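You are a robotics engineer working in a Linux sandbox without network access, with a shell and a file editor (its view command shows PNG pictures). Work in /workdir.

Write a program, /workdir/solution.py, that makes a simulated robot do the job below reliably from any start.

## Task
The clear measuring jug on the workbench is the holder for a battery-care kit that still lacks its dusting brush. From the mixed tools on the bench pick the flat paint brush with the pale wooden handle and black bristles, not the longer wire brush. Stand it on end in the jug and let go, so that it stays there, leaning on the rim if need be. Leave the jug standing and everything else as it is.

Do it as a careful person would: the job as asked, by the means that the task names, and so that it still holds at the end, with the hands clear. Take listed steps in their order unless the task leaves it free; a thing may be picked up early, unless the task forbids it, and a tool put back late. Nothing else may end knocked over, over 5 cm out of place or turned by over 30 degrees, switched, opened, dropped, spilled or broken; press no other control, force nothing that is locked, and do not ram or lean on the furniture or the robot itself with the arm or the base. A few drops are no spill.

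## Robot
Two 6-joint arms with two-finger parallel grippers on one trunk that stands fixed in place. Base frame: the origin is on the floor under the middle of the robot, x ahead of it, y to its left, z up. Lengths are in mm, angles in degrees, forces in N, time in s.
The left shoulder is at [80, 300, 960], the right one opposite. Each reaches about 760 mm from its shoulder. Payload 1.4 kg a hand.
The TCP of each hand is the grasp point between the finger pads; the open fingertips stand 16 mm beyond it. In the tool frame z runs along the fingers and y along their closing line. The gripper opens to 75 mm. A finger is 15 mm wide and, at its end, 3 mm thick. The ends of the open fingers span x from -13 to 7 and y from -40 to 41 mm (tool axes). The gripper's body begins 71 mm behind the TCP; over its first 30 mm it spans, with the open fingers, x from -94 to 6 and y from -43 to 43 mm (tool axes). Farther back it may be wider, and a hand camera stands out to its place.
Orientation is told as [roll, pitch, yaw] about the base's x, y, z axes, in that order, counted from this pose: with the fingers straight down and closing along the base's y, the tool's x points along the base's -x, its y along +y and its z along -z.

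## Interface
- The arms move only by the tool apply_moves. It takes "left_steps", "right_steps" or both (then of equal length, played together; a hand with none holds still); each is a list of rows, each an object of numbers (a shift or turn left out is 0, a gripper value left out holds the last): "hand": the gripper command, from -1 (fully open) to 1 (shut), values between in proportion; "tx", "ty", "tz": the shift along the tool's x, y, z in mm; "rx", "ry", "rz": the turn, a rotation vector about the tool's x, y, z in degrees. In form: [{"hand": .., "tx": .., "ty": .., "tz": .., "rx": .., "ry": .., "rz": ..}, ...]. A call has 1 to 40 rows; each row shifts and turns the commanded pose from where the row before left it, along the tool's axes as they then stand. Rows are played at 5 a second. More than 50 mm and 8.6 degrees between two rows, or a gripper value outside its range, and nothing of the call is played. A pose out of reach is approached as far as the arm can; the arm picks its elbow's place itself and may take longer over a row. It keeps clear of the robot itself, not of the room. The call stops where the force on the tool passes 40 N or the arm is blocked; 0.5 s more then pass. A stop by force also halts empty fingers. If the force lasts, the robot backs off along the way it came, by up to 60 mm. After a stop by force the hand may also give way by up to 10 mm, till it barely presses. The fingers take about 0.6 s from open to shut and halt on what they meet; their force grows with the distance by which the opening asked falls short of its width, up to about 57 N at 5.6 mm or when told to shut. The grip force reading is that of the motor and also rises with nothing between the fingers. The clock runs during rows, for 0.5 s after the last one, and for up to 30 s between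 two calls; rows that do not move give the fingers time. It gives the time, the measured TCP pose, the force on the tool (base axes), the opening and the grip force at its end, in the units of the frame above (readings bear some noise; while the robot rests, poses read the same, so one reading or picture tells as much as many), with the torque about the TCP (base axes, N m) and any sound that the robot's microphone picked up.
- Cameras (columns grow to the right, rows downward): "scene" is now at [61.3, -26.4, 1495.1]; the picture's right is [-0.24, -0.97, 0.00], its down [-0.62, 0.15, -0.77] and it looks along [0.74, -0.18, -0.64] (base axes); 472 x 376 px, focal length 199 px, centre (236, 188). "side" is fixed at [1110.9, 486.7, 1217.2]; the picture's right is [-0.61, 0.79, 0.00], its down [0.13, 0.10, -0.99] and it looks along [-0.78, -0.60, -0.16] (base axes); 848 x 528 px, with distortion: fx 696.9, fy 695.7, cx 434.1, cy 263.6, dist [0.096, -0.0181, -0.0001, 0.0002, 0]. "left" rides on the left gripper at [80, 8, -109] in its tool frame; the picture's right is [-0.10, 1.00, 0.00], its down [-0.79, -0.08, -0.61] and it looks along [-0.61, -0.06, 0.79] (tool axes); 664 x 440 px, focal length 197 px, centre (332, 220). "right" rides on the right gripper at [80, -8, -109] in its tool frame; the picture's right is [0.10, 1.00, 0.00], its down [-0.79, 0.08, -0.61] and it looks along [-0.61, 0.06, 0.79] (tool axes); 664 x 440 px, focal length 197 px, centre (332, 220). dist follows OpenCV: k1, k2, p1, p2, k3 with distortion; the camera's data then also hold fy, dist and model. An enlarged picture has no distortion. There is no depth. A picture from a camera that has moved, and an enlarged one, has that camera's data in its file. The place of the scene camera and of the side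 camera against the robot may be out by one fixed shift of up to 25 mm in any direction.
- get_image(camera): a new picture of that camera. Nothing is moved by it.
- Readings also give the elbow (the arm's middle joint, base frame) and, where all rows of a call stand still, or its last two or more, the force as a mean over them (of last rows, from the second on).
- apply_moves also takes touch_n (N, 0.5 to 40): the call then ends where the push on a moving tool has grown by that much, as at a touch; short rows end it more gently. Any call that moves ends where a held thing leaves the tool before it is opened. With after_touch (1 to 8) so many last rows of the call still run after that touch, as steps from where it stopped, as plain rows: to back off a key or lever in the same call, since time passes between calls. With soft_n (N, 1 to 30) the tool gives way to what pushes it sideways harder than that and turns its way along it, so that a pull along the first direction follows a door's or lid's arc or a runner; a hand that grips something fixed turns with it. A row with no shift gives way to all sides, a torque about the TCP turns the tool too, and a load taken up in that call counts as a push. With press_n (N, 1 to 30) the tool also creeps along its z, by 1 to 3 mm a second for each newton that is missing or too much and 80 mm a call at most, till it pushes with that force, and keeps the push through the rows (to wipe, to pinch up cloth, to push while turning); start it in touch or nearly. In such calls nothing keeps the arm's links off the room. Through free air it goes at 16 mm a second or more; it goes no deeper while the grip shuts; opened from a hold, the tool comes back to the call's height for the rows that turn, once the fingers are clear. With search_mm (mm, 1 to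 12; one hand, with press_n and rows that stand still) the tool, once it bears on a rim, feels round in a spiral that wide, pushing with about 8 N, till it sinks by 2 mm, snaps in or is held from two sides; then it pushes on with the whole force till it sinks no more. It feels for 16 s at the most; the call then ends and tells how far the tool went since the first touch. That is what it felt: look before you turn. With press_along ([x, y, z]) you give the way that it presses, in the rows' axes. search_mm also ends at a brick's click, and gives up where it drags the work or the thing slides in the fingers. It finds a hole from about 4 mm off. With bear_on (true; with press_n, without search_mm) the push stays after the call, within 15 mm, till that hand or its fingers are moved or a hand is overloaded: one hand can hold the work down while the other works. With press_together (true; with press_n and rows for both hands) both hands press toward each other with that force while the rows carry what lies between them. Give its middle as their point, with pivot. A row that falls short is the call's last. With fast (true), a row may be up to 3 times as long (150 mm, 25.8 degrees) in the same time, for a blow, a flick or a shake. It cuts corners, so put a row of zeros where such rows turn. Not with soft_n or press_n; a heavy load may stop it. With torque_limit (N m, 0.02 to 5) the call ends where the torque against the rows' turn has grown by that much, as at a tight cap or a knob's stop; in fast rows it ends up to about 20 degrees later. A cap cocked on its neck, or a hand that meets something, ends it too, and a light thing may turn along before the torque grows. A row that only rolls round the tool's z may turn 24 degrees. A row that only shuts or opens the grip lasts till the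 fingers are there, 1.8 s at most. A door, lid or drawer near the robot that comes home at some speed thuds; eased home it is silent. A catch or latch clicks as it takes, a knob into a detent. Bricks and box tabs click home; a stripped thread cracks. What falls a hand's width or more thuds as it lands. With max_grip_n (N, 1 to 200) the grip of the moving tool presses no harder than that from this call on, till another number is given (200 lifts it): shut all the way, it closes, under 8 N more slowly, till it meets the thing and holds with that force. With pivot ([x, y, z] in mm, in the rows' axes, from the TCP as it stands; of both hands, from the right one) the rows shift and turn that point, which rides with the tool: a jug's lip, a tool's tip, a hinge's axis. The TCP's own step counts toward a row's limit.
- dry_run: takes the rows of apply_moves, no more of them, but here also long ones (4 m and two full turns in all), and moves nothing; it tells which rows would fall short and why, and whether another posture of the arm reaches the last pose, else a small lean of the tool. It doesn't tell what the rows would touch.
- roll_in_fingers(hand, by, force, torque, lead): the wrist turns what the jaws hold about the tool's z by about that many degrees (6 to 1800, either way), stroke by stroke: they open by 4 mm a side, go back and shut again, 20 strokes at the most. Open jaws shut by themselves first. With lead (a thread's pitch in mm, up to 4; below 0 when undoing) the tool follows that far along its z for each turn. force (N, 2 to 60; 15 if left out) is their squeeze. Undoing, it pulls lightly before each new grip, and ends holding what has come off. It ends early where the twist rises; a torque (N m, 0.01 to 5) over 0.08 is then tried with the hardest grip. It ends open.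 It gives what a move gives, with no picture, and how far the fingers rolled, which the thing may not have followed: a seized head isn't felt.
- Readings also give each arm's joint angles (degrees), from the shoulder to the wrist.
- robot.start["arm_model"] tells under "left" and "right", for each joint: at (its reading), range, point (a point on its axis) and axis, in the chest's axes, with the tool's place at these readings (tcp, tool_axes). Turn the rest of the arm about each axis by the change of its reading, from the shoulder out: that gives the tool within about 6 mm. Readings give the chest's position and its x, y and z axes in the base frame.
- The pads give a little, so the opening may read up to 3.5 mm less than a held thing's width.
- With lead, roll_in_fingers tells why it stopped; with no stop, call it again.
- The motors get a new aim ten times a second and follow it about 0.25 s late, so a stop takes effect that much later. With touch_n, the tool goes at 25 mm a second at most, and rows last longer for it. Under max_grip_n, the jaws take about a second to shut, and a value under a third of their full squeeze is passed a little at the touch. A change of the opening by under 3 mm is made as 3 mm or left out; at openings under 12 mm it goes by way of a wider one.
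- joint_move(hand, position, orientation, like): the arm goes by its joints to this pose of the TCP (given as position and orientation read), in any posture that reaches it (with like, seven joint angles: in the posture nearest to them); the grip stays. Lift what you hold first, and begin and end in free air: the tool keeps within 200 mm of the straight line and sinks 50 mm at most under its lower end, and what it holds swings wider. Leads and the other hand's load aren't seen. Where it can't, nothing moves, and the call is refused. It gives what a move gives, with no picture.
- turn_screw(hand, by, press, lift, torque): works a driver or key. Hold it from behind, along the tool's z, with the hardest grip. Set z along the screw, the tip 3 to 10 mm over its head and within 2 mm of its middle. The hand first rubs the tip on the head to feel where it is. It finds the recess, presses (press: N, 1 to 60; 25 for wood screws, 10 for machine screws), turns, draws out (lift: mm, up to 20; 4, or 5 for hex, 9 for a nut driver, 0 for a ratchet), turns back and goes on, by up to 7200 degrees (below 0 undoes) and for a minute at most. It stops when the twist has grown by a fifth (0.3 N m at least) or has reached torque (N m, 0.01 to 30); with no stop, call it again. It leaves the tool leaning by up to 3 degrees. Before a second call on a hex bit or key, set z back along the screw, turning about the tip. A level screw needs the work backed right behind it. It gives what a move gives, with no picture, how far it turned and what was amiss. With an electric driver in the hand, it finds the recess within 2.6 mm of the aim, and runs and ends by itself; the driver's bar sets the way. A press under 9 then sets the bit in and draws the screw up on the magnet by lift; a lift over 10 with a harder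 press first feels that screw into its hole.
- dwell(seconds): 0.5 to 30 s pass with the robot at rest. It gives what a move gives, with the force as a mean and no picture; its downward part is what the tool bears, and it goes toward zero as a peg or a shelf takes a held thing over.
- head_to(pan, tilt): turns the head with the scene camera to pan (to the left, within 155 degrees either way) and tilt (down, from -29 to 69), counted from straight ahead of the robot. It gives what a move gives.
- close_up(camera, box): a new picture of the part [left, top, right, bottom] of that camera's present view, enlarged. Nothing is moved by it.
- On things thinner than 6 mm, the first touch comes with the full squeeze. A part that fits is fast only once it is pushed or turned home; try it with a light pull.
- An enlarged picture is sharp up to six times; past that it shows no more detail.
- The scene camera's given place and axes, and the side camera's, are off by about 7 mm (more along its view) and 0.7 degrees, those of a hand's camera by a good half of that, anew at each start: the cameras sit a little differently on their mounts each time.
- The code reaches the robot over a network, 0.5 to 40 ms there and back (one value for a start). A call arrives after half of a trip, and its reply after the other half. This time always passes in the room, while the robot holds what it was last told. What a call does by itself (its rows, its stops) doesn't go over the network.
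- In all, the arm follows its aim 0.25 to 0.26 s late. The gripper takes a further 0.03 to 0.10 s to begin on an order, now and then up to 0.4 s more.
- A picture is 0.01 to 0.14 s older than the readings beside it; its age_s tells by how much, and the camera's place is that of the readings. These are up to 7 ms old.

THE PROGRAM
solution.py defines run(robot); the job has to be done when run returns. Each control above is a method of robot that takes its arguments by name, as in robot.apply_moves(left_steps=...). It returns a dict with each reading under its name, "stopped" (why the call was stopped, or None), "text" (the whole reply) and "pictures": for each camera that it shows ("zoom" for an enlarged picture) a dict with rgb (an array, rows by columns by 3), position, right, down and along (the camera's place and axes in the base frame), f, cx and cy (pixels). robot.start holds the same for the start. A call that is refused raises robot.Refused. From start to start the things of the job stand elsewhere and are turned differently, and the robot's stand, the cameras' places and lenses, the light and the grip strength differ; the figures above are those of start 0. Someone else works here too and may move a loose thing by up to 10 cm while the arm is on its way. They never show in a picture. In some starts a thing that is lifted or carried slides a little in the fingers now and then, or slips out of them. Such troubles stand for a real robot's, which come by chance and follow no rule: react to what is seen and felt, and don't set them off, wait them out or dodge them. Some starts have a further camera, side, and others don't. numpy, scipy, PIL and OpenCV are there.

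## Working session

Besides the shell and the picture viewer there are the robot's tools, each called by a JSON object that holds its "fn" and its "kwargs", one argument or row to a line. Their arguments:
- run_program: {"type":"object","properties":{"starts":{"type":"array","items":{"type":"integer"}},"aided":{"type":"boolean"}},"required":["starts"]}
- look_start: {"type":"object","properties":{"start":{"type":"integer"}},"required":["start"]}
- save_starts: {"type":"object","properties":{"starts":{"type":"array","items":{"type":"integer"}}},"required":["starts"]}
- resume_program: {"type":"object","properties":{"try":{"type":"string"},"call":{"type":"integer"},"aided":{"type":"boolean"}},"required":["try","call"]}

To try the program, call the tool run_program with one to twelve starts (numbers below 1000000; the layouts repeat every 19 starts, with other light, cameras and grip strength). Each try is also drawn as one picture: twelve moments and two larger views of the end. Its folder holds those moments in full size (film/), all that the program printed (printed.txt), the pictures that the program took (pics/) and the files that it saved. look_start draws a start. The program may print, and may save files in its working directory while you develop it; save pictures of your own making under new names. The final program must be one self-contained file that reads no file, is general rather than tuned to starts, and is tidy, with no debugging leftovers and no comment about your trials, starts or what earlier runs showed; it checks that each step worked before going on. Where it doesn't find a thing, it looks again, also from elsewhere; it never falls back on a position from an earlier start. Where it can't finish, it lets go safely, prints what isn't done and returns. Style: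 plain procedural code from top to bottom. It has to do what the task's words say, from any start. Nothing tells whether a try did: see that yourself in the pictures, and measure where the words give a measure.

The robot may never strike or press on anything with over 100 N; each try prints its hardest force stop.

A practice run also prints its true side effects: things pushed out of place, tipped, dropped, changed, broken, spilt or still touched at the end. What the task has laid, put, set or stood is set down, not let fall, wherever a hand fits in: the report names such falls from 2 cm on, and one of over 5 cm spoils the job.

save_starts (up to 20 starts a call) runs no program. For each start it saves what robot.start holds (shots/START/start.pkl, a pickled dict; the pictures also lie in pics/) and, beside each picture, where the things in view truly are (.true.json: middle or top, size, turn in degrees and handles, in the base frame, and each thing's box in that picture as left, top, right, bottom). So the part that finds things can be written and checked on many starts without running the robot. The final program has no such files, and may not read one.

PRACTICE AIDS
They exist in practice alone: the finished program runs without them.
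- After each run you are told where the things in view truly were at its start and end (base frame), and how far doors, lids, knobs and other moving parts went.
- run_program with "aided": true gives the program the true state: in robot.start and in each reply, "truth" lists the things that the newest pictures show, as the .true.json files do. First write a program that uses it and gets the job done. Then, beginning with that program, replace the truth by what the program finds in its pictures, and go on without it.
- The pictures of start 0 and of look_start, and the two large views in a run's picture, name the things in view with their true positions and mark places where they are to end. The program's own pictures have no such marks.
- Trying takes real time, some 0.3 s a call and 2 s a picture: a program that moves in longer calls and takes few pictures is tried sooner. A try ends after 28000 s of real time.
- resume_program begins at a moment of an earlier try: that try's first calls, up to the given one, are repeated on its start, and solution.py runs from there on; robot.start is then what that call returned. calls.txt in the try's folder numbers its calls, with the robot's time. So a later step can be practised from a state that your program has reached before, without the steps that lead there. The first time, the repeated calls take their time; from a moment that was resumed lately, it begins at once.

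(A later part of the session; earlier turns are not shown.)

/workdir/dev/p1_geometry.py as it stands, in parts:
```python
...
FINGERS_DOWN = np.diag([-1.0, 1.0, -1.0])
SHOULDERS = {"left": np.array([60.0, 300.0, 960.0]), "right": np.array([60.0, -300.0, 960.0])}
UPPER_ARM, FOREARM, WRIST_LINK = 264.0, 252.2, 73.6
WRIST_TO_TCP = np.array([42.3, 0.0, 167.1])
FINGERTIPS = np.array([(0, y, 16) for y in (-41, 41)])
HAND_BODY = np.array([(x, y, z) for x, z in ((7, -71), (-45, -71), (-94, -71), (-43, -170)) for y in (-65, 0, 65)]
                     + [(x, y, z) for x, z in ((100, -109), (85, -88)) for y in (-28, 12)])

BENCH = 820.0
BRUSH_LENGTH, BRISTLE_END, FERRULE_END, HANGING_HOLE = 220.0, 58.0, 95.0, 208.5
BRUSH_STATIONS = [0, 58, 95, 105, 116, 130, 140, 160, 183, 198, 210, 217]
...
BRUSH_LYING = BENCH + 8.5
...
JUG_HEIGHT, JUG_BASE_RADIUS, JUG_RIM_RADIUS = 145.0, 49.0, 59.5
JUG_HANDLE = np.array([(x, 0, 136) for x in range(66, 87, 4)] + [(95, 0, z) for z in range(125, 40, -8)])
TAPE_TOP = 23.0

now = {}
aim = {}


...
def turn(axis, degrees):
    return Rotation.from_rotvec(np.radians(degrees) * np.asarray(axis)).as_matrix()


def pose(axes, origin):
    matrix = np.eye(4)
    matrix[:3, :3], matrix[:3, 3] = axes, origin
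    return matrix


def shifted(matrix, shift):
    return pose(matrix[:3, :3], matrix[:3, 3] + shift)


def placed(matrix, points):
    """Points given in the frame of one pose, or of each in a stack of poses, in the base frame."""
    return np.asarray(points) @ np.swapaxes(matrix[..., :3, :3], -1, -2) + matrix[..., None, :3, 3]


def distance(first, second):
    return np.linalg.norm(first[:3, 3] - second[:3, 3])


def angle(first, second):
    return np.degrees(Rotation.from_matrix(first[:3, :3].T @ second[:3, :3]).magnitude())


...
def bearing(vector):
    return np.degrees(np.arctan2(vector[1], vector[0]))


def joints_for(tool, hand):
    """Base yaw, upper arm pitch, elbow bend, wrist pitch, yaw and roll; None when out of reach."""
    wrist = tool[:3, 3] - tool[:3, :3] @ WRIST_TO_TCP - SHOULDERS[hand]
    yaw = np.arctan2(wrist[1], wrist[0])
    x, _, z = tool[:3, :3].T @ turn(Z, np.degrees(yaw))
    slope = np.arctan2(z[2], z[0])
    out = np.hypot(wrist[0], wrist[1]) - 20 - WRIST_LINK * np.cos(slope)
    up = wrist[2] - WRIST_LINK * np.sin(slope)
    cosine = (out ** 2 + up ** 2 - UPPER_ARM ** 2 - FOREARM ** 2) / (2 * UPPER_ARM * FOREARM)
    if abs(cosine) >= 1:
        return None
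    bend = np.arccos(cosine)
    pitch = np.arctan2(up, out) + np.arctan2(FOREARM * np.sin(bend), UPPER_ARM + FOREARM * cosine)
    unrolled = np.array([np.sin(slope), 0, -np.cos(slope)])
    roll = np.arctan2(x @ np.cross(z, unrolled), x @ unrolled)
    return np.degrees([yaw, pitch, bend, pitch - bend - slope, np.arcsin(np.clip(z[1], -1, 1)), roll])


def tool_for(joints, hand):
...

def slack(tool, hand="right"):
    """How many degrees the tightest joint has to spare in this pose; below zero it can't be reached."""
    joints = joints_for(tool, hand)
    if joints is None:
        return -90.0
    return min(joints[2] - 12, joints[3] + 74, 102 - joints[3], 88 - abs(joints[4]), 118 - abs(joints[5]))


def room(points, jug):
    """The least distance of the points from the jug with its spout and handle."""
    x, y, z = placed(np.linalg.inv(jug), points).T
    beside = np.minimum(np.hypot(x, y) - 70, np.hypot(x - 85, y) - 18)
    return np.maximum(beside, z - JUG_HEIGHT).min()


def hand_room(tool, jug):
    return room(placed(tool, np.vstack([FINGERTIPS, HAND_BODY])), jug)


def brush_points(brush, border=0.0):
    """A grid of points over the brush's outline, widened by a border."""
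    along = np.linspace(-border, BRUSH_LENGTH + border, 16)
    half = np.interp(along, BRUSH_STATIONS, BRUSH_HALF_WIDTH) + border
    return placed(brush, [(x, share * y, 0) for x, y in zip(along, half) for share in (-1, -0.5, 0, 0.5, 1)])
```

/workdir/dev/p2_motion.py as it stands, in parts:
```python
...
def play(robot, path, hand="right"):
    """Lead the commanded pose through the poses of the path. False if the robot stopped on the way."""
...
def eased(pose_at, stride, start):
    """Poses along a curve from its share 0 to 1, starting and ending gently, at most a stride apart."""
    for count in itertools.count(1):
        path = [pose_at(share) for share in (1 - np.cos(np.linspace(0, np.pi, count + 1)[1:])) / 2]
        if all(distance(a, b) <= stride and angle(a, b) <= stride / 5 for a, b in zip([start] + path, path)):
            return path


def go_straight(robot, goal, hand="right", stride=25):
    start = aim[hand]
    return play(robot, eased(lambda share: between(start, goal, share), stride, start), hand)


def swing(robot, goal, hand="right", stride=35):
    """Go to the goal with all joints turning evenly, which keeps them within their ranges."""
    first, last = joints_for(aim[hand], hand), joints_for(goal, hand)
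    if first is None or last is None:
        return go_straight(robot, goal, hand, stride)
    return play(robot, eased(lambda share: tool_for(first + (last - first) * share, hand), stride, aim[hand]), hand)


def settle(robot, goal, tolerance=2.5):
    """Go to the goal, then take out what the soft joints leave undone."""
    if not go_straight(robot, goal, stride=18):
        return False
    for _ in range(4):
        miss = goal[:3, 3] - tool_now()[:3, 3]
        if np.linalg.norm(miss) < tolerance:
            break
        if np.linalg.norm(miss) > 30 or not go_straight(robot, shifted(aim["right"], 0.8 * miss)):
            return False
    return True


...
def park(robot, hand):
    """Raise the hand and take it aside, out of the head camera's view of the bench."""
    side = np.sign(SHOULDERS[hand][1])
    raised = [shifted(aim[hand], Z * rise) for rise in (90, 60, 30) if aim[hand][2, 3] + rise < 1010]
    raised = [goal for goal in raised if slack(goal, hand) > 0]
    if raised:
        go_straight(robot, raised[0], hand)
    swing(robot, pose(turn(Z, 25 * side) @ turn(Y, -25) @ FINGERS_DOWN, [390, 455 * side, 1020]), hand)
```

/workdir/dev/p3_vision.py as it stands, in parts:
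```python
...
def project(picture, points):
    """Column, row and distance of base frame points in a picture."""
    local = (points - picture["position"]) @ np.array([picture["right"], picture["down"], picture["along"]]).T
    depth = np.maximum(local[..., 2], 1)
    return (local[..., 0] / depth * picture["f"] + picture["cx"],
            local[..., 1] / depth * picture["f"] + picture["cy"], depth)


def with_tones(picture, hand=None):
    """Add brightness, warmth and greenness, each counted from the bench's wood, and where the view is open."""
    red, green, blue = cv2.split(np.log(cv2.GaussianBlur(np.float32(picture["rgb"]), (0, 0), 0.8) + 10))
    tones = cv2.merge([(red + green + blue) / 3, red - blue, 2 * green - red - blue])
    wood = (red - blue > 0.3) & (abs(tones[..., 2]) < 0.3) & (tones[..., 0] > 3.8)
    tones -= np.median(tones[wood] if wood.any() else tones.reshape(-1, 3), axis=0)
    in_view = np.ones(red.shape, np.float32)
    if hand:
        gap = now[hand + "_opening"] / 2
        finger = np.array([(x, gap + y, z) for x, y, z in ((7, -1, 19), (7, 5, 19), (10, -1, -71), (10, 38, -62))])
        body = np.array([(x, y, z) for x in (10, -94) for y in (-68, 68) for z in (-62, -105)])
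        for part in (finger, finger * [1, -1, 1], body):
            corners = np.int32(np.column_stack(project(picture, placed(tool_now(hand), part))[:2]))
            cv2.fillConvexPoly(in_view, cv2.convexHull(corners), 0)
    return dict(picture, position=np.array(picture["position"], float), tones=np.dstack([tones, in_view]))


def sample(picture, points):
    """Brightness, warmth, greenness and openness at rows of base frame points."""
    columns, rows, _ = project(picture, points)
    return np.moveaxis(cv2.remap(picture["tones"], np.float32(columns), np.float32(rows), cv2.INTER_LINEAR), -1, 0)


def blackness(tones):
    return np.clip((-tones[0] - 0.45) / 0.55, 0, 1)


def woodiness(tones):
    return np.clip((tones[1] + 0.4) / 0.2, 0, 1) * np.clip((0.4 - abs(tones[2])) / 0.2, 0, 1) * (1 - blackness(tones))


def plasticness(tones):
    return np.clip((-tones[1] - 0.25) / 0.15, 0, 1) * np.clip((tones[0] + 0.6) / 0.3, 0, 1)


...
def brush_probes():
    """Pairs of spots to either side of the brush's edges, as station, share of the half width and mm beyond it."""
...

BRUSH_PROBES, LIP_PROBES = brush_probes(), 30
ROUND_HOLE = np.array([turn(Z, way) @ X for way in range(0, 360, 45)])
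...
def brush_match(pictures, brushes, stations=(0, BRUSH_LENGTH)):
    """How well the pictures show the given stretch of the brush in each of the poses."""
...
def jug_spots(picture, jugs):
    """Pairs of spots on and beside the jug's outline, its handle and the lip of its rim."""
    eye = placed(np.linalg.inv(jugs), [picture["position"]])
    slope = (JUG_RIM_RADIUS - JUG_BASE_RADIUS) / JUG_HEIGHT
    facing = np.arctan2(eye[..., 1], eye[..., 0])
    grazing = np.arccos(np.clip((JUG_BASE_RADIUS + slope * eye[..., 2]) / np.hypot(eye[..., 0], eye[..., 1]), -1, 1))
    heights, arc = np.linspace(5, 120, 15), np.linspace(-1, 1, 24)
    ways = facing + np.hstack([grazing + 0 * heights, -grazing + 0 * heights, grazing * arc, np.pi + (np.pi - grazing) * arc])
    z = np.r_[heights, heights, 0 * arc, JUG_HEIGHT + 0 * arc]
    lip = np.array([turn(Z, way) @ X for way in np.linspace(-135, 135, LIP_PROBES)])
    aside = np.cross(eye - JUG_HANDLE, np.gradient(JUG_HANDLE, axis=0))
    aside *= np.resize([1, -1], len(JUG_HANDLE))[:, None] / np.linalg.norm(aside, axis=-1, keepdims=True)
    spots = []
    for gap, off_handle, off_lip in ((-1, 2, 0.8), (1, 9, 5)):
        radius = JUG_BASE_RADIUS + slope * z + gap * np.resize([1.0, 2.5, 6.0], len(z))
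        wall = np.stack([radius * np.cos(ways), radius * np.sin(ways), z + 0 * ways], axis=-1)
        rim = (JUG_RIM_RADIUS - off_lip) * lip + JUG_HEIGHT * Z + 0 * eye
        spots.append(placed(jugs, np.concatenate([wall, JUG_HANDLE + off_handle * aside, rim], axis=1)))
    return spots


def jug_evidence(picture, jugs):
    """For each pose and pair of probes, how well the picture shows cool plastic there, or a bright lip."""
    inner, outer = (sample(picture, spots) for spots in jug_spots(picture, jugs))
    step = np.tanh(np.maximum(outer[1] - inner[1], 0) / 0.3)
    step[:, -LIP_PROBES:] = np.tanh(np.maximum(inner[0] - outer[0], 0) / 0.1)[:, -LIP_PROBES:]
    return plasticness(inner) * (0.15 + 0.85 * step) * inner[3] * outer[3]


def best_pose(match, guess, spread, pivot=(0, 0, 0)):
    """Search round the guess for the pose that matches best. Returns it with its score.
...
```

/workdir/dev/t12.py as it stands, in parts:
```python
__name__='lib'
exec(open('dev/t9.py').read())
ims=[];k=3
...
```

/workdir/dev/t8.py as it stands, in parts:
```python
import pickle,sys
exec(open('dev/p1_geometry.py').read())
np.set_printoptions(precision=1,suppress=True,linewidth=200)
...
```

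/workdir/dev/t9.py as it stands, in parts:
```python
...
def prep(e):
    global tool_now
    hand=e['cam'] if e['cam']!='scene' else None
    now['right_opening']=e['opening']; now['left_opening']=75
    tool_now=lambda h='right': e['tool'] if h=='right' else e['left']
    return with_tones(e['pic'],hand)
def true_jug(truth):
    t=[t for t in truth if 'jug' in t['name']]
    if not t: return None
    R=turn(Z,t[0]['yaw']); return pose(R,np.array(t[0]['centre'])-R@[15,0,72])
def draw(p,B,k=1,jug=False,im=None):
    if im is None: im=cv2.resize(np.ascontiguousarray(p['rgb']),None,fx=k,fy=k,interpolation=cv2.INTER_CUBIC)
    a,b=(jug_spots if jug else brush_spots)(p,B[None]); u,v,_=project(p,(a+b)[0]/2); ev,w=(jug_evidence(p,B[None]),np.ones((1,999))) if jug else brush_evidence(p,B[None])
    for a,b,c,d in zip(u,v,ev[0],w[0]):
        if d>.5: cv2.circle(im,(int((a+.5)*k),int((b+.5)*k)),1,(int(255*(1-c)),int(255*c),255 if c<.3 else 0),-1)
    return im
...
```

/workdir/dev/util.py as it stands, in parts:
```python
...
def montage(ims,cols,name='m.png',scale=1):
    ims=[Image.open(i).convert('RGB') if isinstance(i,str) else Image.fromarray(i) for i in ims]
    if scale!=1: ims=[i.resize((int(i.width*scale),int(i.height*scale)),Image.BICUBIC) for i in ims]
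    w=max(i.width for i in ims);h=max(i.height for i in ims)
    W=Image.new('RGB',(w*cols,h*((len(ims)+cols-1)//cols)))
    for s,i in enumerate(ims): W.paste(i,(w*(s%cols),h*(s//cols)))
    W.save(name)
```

View /workdir/m.png

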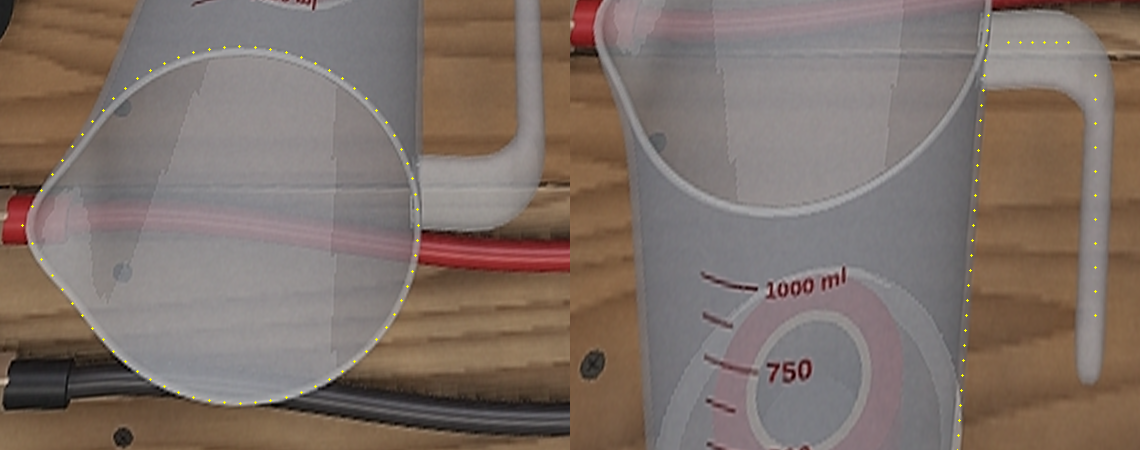

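```bash
cd /workdir; python - <<'E'
s=open('dev/p1_geometry.py').read()
s=s.replace("JUG_HANDLE = np.array([(x, 0, 136) for x in range(66, 87, 4)] + [(95, 0, z) for z in range(125, 40, -8)])","JUG_HANDLE = np.linspace([96, 0, 118], [94, 0, 42], 14)")
s=s.replace('''now = {}
aim = {}
''','''LEAN, FOOT_OFFSET = 15.0, -8.0

now = {}
aim = {}
seen = {"jug": None, "free": None, "scene": np.eye(4), "left": np.eye(4), "right": np.eye(4)}
''')
s=s.replace('''    """Base yaw, upper arm pitch, elbow bend, wrist pitch, yaw and roll; None when out of reach."""''','''    """Base yaw, upper arm pitch, elbow bend, wrist pitch, yaw and roll. Out of reach the elbow is straight."""''')
s=s.replace('''    cosine = (out ** 2 + up ** 2 - UPPER_ARM ** 2 - FOREARM ** 2) / (2 * UPPER_ARM * FOREARM)
    if abs(cosine) >= 1:
        return None
''','''    cosine = np.clip((out ** 2 + up ** 2 - UPPER_ARM ** 2 - FOREARM ** 2) / (2 * UPPER_ARM * FOREARM), -1, 1)
''')
s=s.replace('''def slack(tool, hand="right"):
    """How many degrees the tightest joint has to spare in this pose; below zero it can't be reached."""
    joints = joints_for(tool, hand)
    if joints is None:
        return -90.0
    return min(joints[2] - 12, joints[3] + 74, 102 - joints[3], 88 - abs(joints[4]), 118 - abs(joints[5]))
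''','''def joint_slack(joints):
    """How many degrees the tightest joint has to spare; below zero the pose can't be reached."""
    return min(joints[2] - 12, 150 - joints[2], joints[3] + 74, 102 - joints[3], 88 - abs(joints[4]), 118 - abs(joints[5]))


def slack(tool, hand="right"):
    return joint_slack(joints_for(tool, hand))
''')
s=s.replace("def room(points, jug):","def room(points):").replace("placed(np.linalg.inv(jug), points).T",'placed(np.linalg.inv(seen["jug"]), points).T')
s=s.replace("def hand_room(tool, jug):\n    return room(placed(tool, np.vstack([FINGERTIPS, HAND_BODY])), jug)","def hand_room(tool):\n    return room(placed(tool, HAND_POINTS))")
s=s.replace('''FINGERTIPS = np.array([(0, y, 16) for y in (-41, 41)])
HAND_BODY = np.array([(x, y, z) for x, z in ((7, -71), (-45, -71), (-94, -71), (-43, -170)) for y in (-65, 0, 65)]
                     + [(x, y, z) for x, z in ((100, -109), (85, -88)) for y in (-28, 12)])''','''HAND_POINTS = np.array([(0, y, z) for y, z in ((-41, 16), (41, 16), (-57, -25), (57, -25))]
                       + [(x, y, z) for x, z in ((7, -71), (-45, -71), (-94, -71), (-43, -170)) for y in (-65, 0, 65)]
                       + [(x, y, z) for x, z in ((100, -109), (85, -88)) for y in (-28, 12)])''')
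open('dev/p1_geometry.py','w').write(s)

s=open('dev/p2_motion.py').read()
a=s.index("def swing("); b=s.index("def settle(")
s=s[:a]+'''def swing(robot, goal, hand="right", held=None):
    """Go to the goal with all joints turning smoothly, on a curve that keeps hand and brush off the bench and the jug."""
    first, last = joints_for(aim[hand], hand), joints_for(goal, hand)
    load = HAND_POINTS if held is None else np.vstack([HAND_POINTS, brush_points(held)])

    def joints_at(share, bow):
        return first + (last - first) * share + bow * np.sin(np.pi * share)

    def clearance(joints):
        points = placed(tool_for(joints, hand), load)
        return min(points[:, 2].min() - BENCH, np.inf if seen["jug"] is None else room(points))

    def shortfall(bow):
        joints = [joints_at(share, bow) for share in shares]
        return max(0, *(wanted - [clearance(row) for row in joints]), *(2 * (spare - joint_slack(row)) for row in joints))

    shares = np.linspace(0, 1, 16)[1:-1]
    wanted = np.minimum(65, np.minimum(clearance(first) + 100 * shares, clearance(last) + 100 * (1 - shares)))
    spare = min(joint_slack(first), joint_slack(last), 5)
    random, bow = np.random.default_rng(0), np.zeros(6)
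    least = shortfall(bow)
    for _ in range(400 if least > 0 else 0):
        other = bow + random.normal(0, 5, 6)
        cost = shortfall(other) + 0.1 * np.linalg.norm(other)
        if cost < least:
            bow, least = other, cost
    start = tool_for(first, hand)
    if distance(aim[hand], start) > 1 and not go_straight(robot, start, hand):
        return False
    return play(robot, eased(lambda share: tool_for(joints_at(share, bow), hand), 35 if held is None else 25, start), hand)


'''+s[b:]
s=s.replace('''        if np.linalg.norm(miss) > 30 or not go_straight(robot, shifted(aim["right"], 0.8 * miss)):
            return False
''','''        further = shifted(aim["right"], 0.8 * miss)
        if slack(further) < -5:
            break
        if np.linalg.norm(miss) > 30 or not go_straight(robot, further):
            return False
''')
s=s.replace('''    side = np.sign(SHOULDERS[hand][1])
    raised''','''    side = np.sign(SHOULDERS[hand][1])
    parked = pose(turn(Z, 25 * side) @ turn(Y, -25) @ FINGERS_DOWN, [390, 455 * side, 1020])
    if distance(aim[hand], parked) < 5:
        return
    raised''').replace("swing(robot, pose(turn(Z, 25 * side) @ turn(Y, -25) @ FINGERS_DOWN, [390, 455 * side, 1020]), hand)","swing(robot, parked, hand)")
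open('dev/p2_motion.py','w').write(s)

s=open('dev/p3_vision.py').read()
s=s.replace('''    lip = np.array([turn(Z, way) @ X for way in np.linspace(-135, 135, LIP_PROBES)])
    aside = np.cross(eye - JUG_HANDLE, np.gradient(JUG_HANDLE, axis=0))''','''    ways = np.hstack([ways, np.linspace(0, 2 * np.pi, LIP_PROBES, endpoint=False) + 0 * facing])
    z = np.r_[z, [JUG_HEIGHT] * LIP_PROBES]
    spout = 11.5 * np.maximum(1 - np.arccos(-np.cos(ways)) / 0.75, 0) ** 1.7 * (z == JUG_HEIGHT)
    aside = np.cross(eye - JUG_HANDLE, Z)''')
s=s.replace('''    for gap, off_handle, off_lip in ((-1, 2, 0.8), (1, 9, 5)):
        radius = JUG_BASE_RADIUS + slope * z + gap * np.resize([1.0, 2.5, 6.0], len(z))
        wall = np.stack([radius * np.cos(ways), radius * np.sin(ways), z + 0 * ways], axis=-1)
        rim = (JUG_RIM_RADIUS - off_lip) * lip + JUG_HEIGHT * Z + 0 * eye
        spots.append(placed(jugs, np.concatenate([wall, JUG_HANDLE + off_handle * aside, rim], axis=1)))''','''    for side, off_handle, off_lip in ((-1, 2, -1), (1, 9, -5)):
        gaps = np.r_[side * np.resize([1.0, 2.5, 6.0], len(z) - LIP_PROBES), [off_lip] * LIP_PROBES]
        radius = JUG_BASE_RADIUS + slope * z + spout + gaps
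        wall = np.stack([radius * np.cos(ways), radius * np.sin(ways), z + 0 * ways], axis=-1)
        spots.append(placed(jugs, np.concatenate([JUG_HANDLE + off_handle * aside, wall], axis=1)))''')
s=s.replace("brush_probes(), 30","brush_probes(), 40")
s=s.replace('''def jug_evidence(picture, jugs):
    """For each pose and pair of probes, how well the picture shows cool plastic there, or a bright lip."""''','''def jug_match(picture, jugs):
    """How well the picture shows the jug in each of the poses: cool plastic inside its outline, and a bright lip."""''')
s=s.replace("    return plasticness(inner) * (0.15 + 0.85 * step) * inner[3] * outer[3]","    return (plasticness(inner) * (0.15 + 0.85 * step) * inner[3] * outer[3]).mean(-1)")
s=s.replace('''def sample(picture, points):''','''def corrected(picture, correction):
    """The same picture, with its camera moved by the correction."""
    axes = {name: correction[:3, :3] @ picture[name] for name in ("right", "down", "along")}
    return dict(picture, position=placed(correction, [picture["position"]])[0], **axes)


def look(robot, camera, centre=None, half_width=None):
    """A new picture; with a centre, enlarged to show so many mm to either side of that point."""
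    picture = corrected(robot.get_image(camera=camera)["pictures"][camera], seen[camera])
    if centre is not None:
        column, row, depth = project(picture, centre)
        size = np.array(picture["rgb"].shape[1::-1])
        half = size * np.clip(half_width * picture["f"] / depth / size[0], 0.05, 0.5)
        middle = np.clip([column, row], half, size - half)
        box = [int(side) for side in (*(middle - half), *(middle + half))]
        picture = corrected(robot.close_up(camera=camera, box=box)["pictures"]["zoom"], seen[camera])
    return with_tones(picture, None if camera == "scene" else camera)


def sample(picture, points):''')
s=s.replace('position=np.array(picture["position"], float), tones','tones')
s+='''

def level_poses(spots, headings):
    """Level poses for every pair of a spot and a heading."""
    return np.array([pose(axes, spot) for axes in (turn(Z, heading) for heading in headings) for spot in spots])


def bench_grid(step, height=BENCH):
    x, y = np.meshgrid(np.arange(*MAP_X, step), np.arange(*MAP_Y, step), indexing="ij")
    return np.dstack([x, y, height + 0 * x])


def spot_jug(picture):
    """The best place for the jug anywhere on the bench, with its score."""
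    jugs = level_poses(bench_grid(12).reshape(-1, 3), [0])
    jugs = level_poses(jugs[np.argsort(-jug_match(picture, jugs))[:20], :3, 3], range(0, 360, 10))
    guess = jugs[np.argmax(jug_match(picture, jugs))]
    return best_pose(lambda poses: jug_match(picture, poses), guess, [8, 8, 12, 0, 0, 15], 70 * Z)


def spot_brush(picture):
    """The best place for a brush that lies on the bench, with its score. Black patches may be its bristles."""
    grid = bench_grid(3, BRUSH_LYING + 5)
    black = np.float32(blackness(sample(picture, grid)))
    patches = cv2.blur(black, (13, 13)) - 0.7 * cv2.blur(black, (35, 35))
    found = []
    for _ in range(20):
        column, row = cv2.minMaxLoc(patches)[3]
        cv2.circle(patches, (column, row), 12, -1, -1)
        spots = [grid[row, column] + (x, y, -5) for x in (-7, 0, 7) for y in (-7, 0, 7)]
        brushes = level_poses(spots, range(0, 360, 8)) @ pose(np.eye(3), -BRISTLE_END / 2 * X)
        scores = brush_match([picture], brushes)
        found.append((brushes[np.argmax(scores)], scores.max()))
    fits = [best_pose(lambda poses: brush_match([picture], poses), guess, [8, 6, 0, 0, 0, 5], 60 * X)
            for guess, _ in sorted(found, key=lambda fit: -fit[1])[:3]]
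    return max(fits, key=lambda fit: fit[1])


def free_bench(picture, brush):
    """A map of how far each spot on the bench top is from its edge or from any thing but the brush."""
    bare = np.uint8(woodiness(sample(picture, bench_grid(3))) > 0.5)
    under_brush = (brush_points(brush, 15)[:, :2] - [MAP_X[0], MAP_Y[0]]) / 3
    cv2.fillConvexPoly(bare, cv2.convexHull(np.int32(under_brush[:, ::-1])), 1)
    bare = cv2.morphologyEx(bare, cv2.MORPH_CLOSE, np.ones((5, 5), np.uint8))
    return 3 * cv2.distanceTransform(np.pad(bare[1:-1, 1:-1], 1), cv2.DIST_L2, 5)
'''
open('dev/p3_vision.py','w').write(s)
s=open('dev/p1_geometry.py').read()
s=s.replace("BENCH = 820.0\n","BENCH, MAP_X, MAP_Y = 820.0, (300.0, 900.0), (-690.0, 480.0)\n")
open('dev/p1_geometry.py','w').write(s)
s=open('dev/t9.py').read()
s=s.replace("(jug_evidence(p,B[None]),np.ones((1,999)))","(np.ones((1,999)),np.ones((1,999)))")
open('dev/t9.py','w').write(s)
E
cat > dev/t13.py <<'E'
__name__='lib'
exec(open('dev/t9.py').read())
import json
ims=[]
def tb(truth):
    b=[t for t in truth if t['name']=='paint brush'][0]; c=np.array(b['centre']); return pose(turn(Z,bearing(np.array(b['handles'][0])-c)),c)@pose(np.eye(3),-110*X)
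def test(name,p,truth):
    t=time.time(); J,sj=spot_jug(p); JT=true_jug(truth); off=np.array([0,0,BENCH-J[2,3]]); p=corrected(p,pose(np.eye(3),off)); B,sb=spot_brush(p); BT=tb(truth)
    print(name,'jug %.2f'%sj,J[:3,3]-JT[:3,3],'%.0f'%angle(J,JT),'brush %.2f'%sb,B[:3,3]-BT[:3,3],'%.0f'%angle(B,BT),'%.1fs'%(time.time()-t))
    return p,B
for s in (1,5,13):
    for e in pickle.load(open(f'runs/009_start{s}/log.pkl','rb')):
        if e['tag']=='wide':
            p,B=test(s,prep(e),e['truth']); F=free_bench(p,B); ims.append(np.dstack([np.uint8(np.clip(F*3+(F>0)*60,0,255))[::-1,::-1]]*3))
for s in range(20):
    st=pickle.load(open(f'shots/{s}/start.pkl','rb')); f=glob.glob(f'shots/{s}/**/*scene.true.json',recursive=True)[0]; T=json.load(open(f)); T=T if isinstance(T,list) else T.get('things',T)
    test(s,with_tones(st['pictures']['scene']),T)
montage(ims,3)
E
python dev/t13.py
```

```text
1 jug 0.55 [-14.2  -2.4  -4.7] 145 brush 0.67 [-16.6  -2.1   0.5] 0 2.8s
1 jug 0.56 [-14.3  -2.3  -4.5] 145 brush 0.68 [-16.3  -3.7   0.5] 0 1.8s
5 jug 0.61 [ 1.7 16.3  7.7] 2 brush 0.64 [ 8.7 12.   0.5] 0 1.9s
5 jug 0.62 [ 1.8 16.4  7.5] 2 brush 0.68 [ 8.1 11.9  0.5] 0 1.8s
13 jug 0.61 [-9.1 -0.8 -6.5] 0 brush 0.64 [-8.1 -1.5  0.5] 0 1.8s
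13 jug 0.61 [-8.7 -0.7 -6.9] 0 brush 0.65 [-6.6 -1.4  0.5] 0 1.9s
13 jug 0.61 [-9.1 -0.7 -6.6] 0 brush 0.63 [-7.  -3.4  0.5] 0 2.0s
0 jug 0.40 [25.9  8.4 -4.1] 148 brush 0.41 [426.2 593.4   0.5] 99 2.1s
1 jug 0.40 [ -7.7  -1.  -10.3] 143 brush 0.43 [ -4.2 629.9   0.5] 129 1.8s
2 jug 0.40 [24.4 16.2 -8.9] 1 brush 0.48 [260.  682.9   0.5] 96 1.8s
3 jug 0.39 [ 12.1 -10.7  -1.6] 142 brush 0.39 [208.3 657.6   0.5] 13 1.8s
4 jug 0.42 [ -0.8 -10.4   2.7] 0 brush 0.45 [ -1.  -15.1   0.5] 2 1.8s
5 jug 0.39 [13.3 17.1 -6. ] 57 brush 0.52 [19.6  6.   0.5] 1 1.8s
6 jug 0.40 [20.1  8.4 -1.3] 145 brush 0.41 [357.6 552.1   0.5] 106 1.9s
7 jug 0.40 [  3.4  -1.8 -12. ] 148 brush 0.45 [ 0.6 -5.2  0.5] 0 1.9s
8 jug 0.41 [ 1.5 31.9  0.6] 1 brush 0.45 [ 6.4 28.1  0.5] 1 1.8s
9 jug 0.40 [ 8.  22.8 -0.4] 144 brush 0.44 [ 6.  13.9  0.5] 1 1.8s
10 jug 0.38 [  6.8 -21.4  -9.8] 1 brush 0.46 [155.5 781.2   0.5] 120 1.8s
11 jug 0.39 [ 7.9  3.2 -7.5] 56 brush 0.50 [8.6 0.6 0.5] 0 1.8s
12 jug 0.38 [ 1.8  7.9 -7.4] 142 brush 0.46 [256.  829.7   0.5] 90 1.9s
13 jug 0.38 [-7.4  0.3 -5.2] 144 brush 0.43 [240.8 625.1   0.5] 77 2.0s
14 jug 0.40 [ -4.3 -19.6  -3.7] 1 brush 0.47 [ -9.6 -21.8   0.5] 1 1.8s
15 jug 0.27 [-280.2 -608.     5.8] 96 brush 0.44 [174.7 784.2   0.5] 106 1.9s
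16 jug 0.38 [37.3 10.  -1. ] 140 brush 0.46 [26.1  3.9  0.5] 3 1.9s
17 jug 0.38 [11.5  7.4 -1.5] 146 brush 0.42 [ 119.4 -219.3    0.5] 82 2.1s
18 jug 0.36 [ 11.4 -20.1  -6.1] 0 brush 0.44 [ 11.5 -25.6   0.5] 0 1.9s
19 jug 0.38 [ -4.2  12.9 -12.7] 0 brush 0.39 [ 229.8 -243.6    0.5] 116 1.8s
```

```bash
cd /workdir; python - <<'E'
s=open('dev/p3_vision.py').read()
a=s.index("def spot_jug"); b=s.index("def spot_brush")
s=s[:a]+'''def spot_jug(picture):
    """The best place for the jug anywhere on the bench, with its score."""
    jugs = level_poses(bench_grid(10).reshape(-1, 3), [0])
    for spread in (8, 3):
        guess = jugs[np.argmax(jug_match(picture, jugs))]
        jug, score = best_pose(lambda poses: jug_match(picture, poses), guess, [spread, spread, 10, 0, 0, 4])
        jugs = level_poses([jug[:3, 3]], range(0, 360, 2))
    return jug, score


'''+s[b:]
open('dev/p3_vision.py','w').write(s)
E
python dev/t13.py | cut -c1-50 | paste - -
```

```text
1 jug 0.64 [-14.4  -2.5  -4.9] 3 brush 0.67 [-16.4	1 jug 0.64 [-14.5  -2.4  -4.9] 3 brush 0.68 [-16.1
5 jug 0.61 [ 1.4 16.2  8. ] 2 brush 0.64 [ 8.4 12.	5 jug 0.62 [ 1.8 16.4  7.5] 2 brush 0.68 [ 8.1 11.
13 jug 0.61 [-8.8 -0.7 -6.7] 0 brush 0.64 [-8.  -1	13 jug 0.61 [-8.3 -0.6 -7.3] 0 brush 0.65 [-6.3 -1
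13 jug 0.61 [-8.4 -0.6 -7.3] 1 brush 0.63 [-6.6 -3	0 jug 0.40 [23.6  7.7  0. ] 4 brush 0.40 [419.3 64
1 jug 0.41 [ -7.9  -1.3 -10.2] 3 brush 0.44 [-13.3	2 jug 0.40 [24.3 16.3 -8.9] 1 brush 0.48 [260.3 68
3 jug 0.40 [ 12.8 -10.9  -2.2] 1 brush 0.39 [209.2	4 jug 0.42 [  1.1 -10.2  -0.4] 0 brush 0.45 [  1.3
5 jug 0.40 [11.4 16.9 -1.7] 144 brush 0.51 [16.2  	6 jug 0.40 [19.4  8.  -0.9] 145 brush 0.41 [357.4 
7 jug 0.42 [  4.   -2.1 -12.8] 1 brush 0.46 [ 3.1 	8 jug 0.41 [ 1.9 32.2 -0.4] 1 brush 0.45 [ 1.  29.
9 jug 0.42 [ 6.1 21.9  2.4] 0 brush 0.44 [ 3.6 14.	10 jug 0.38 [  9. -21. -12.] 0 brush 0.46 [156.9 7
11 jug 0.40 [ 6.   2.5 -3.8] 0 brush 0.50 [6.1 1.5	12 jug 0.38 [ 2.9  7.9 -8.6] 142 brush 0.46 [256.9
13 jug 0.38 [-6.7  0.2 -5.6] 0 brush 0.43 [241.  6	14 jug 0.40 [ -4.7 -19.5  -3.2] 0 brush 0.46 [ -9.
15 jug 0.38 [ 16.   12.5 -17.3] 146 brush 0.46 [19	16 jug 0.38 [36.1  9.7  0.1] 140 brush 0.46 [25.  
17 jug 0.39 [11.2  6.9  0. ] 1 brush 0.42 [ 117.7 	18 jug 0.37 [ 13.2 -19.5  -8.1] 143 brush 0.44 [ 1
19 jug 0.38 [ -3.6  13.  -13.3] 0 brush 0.39 [ 230	
```

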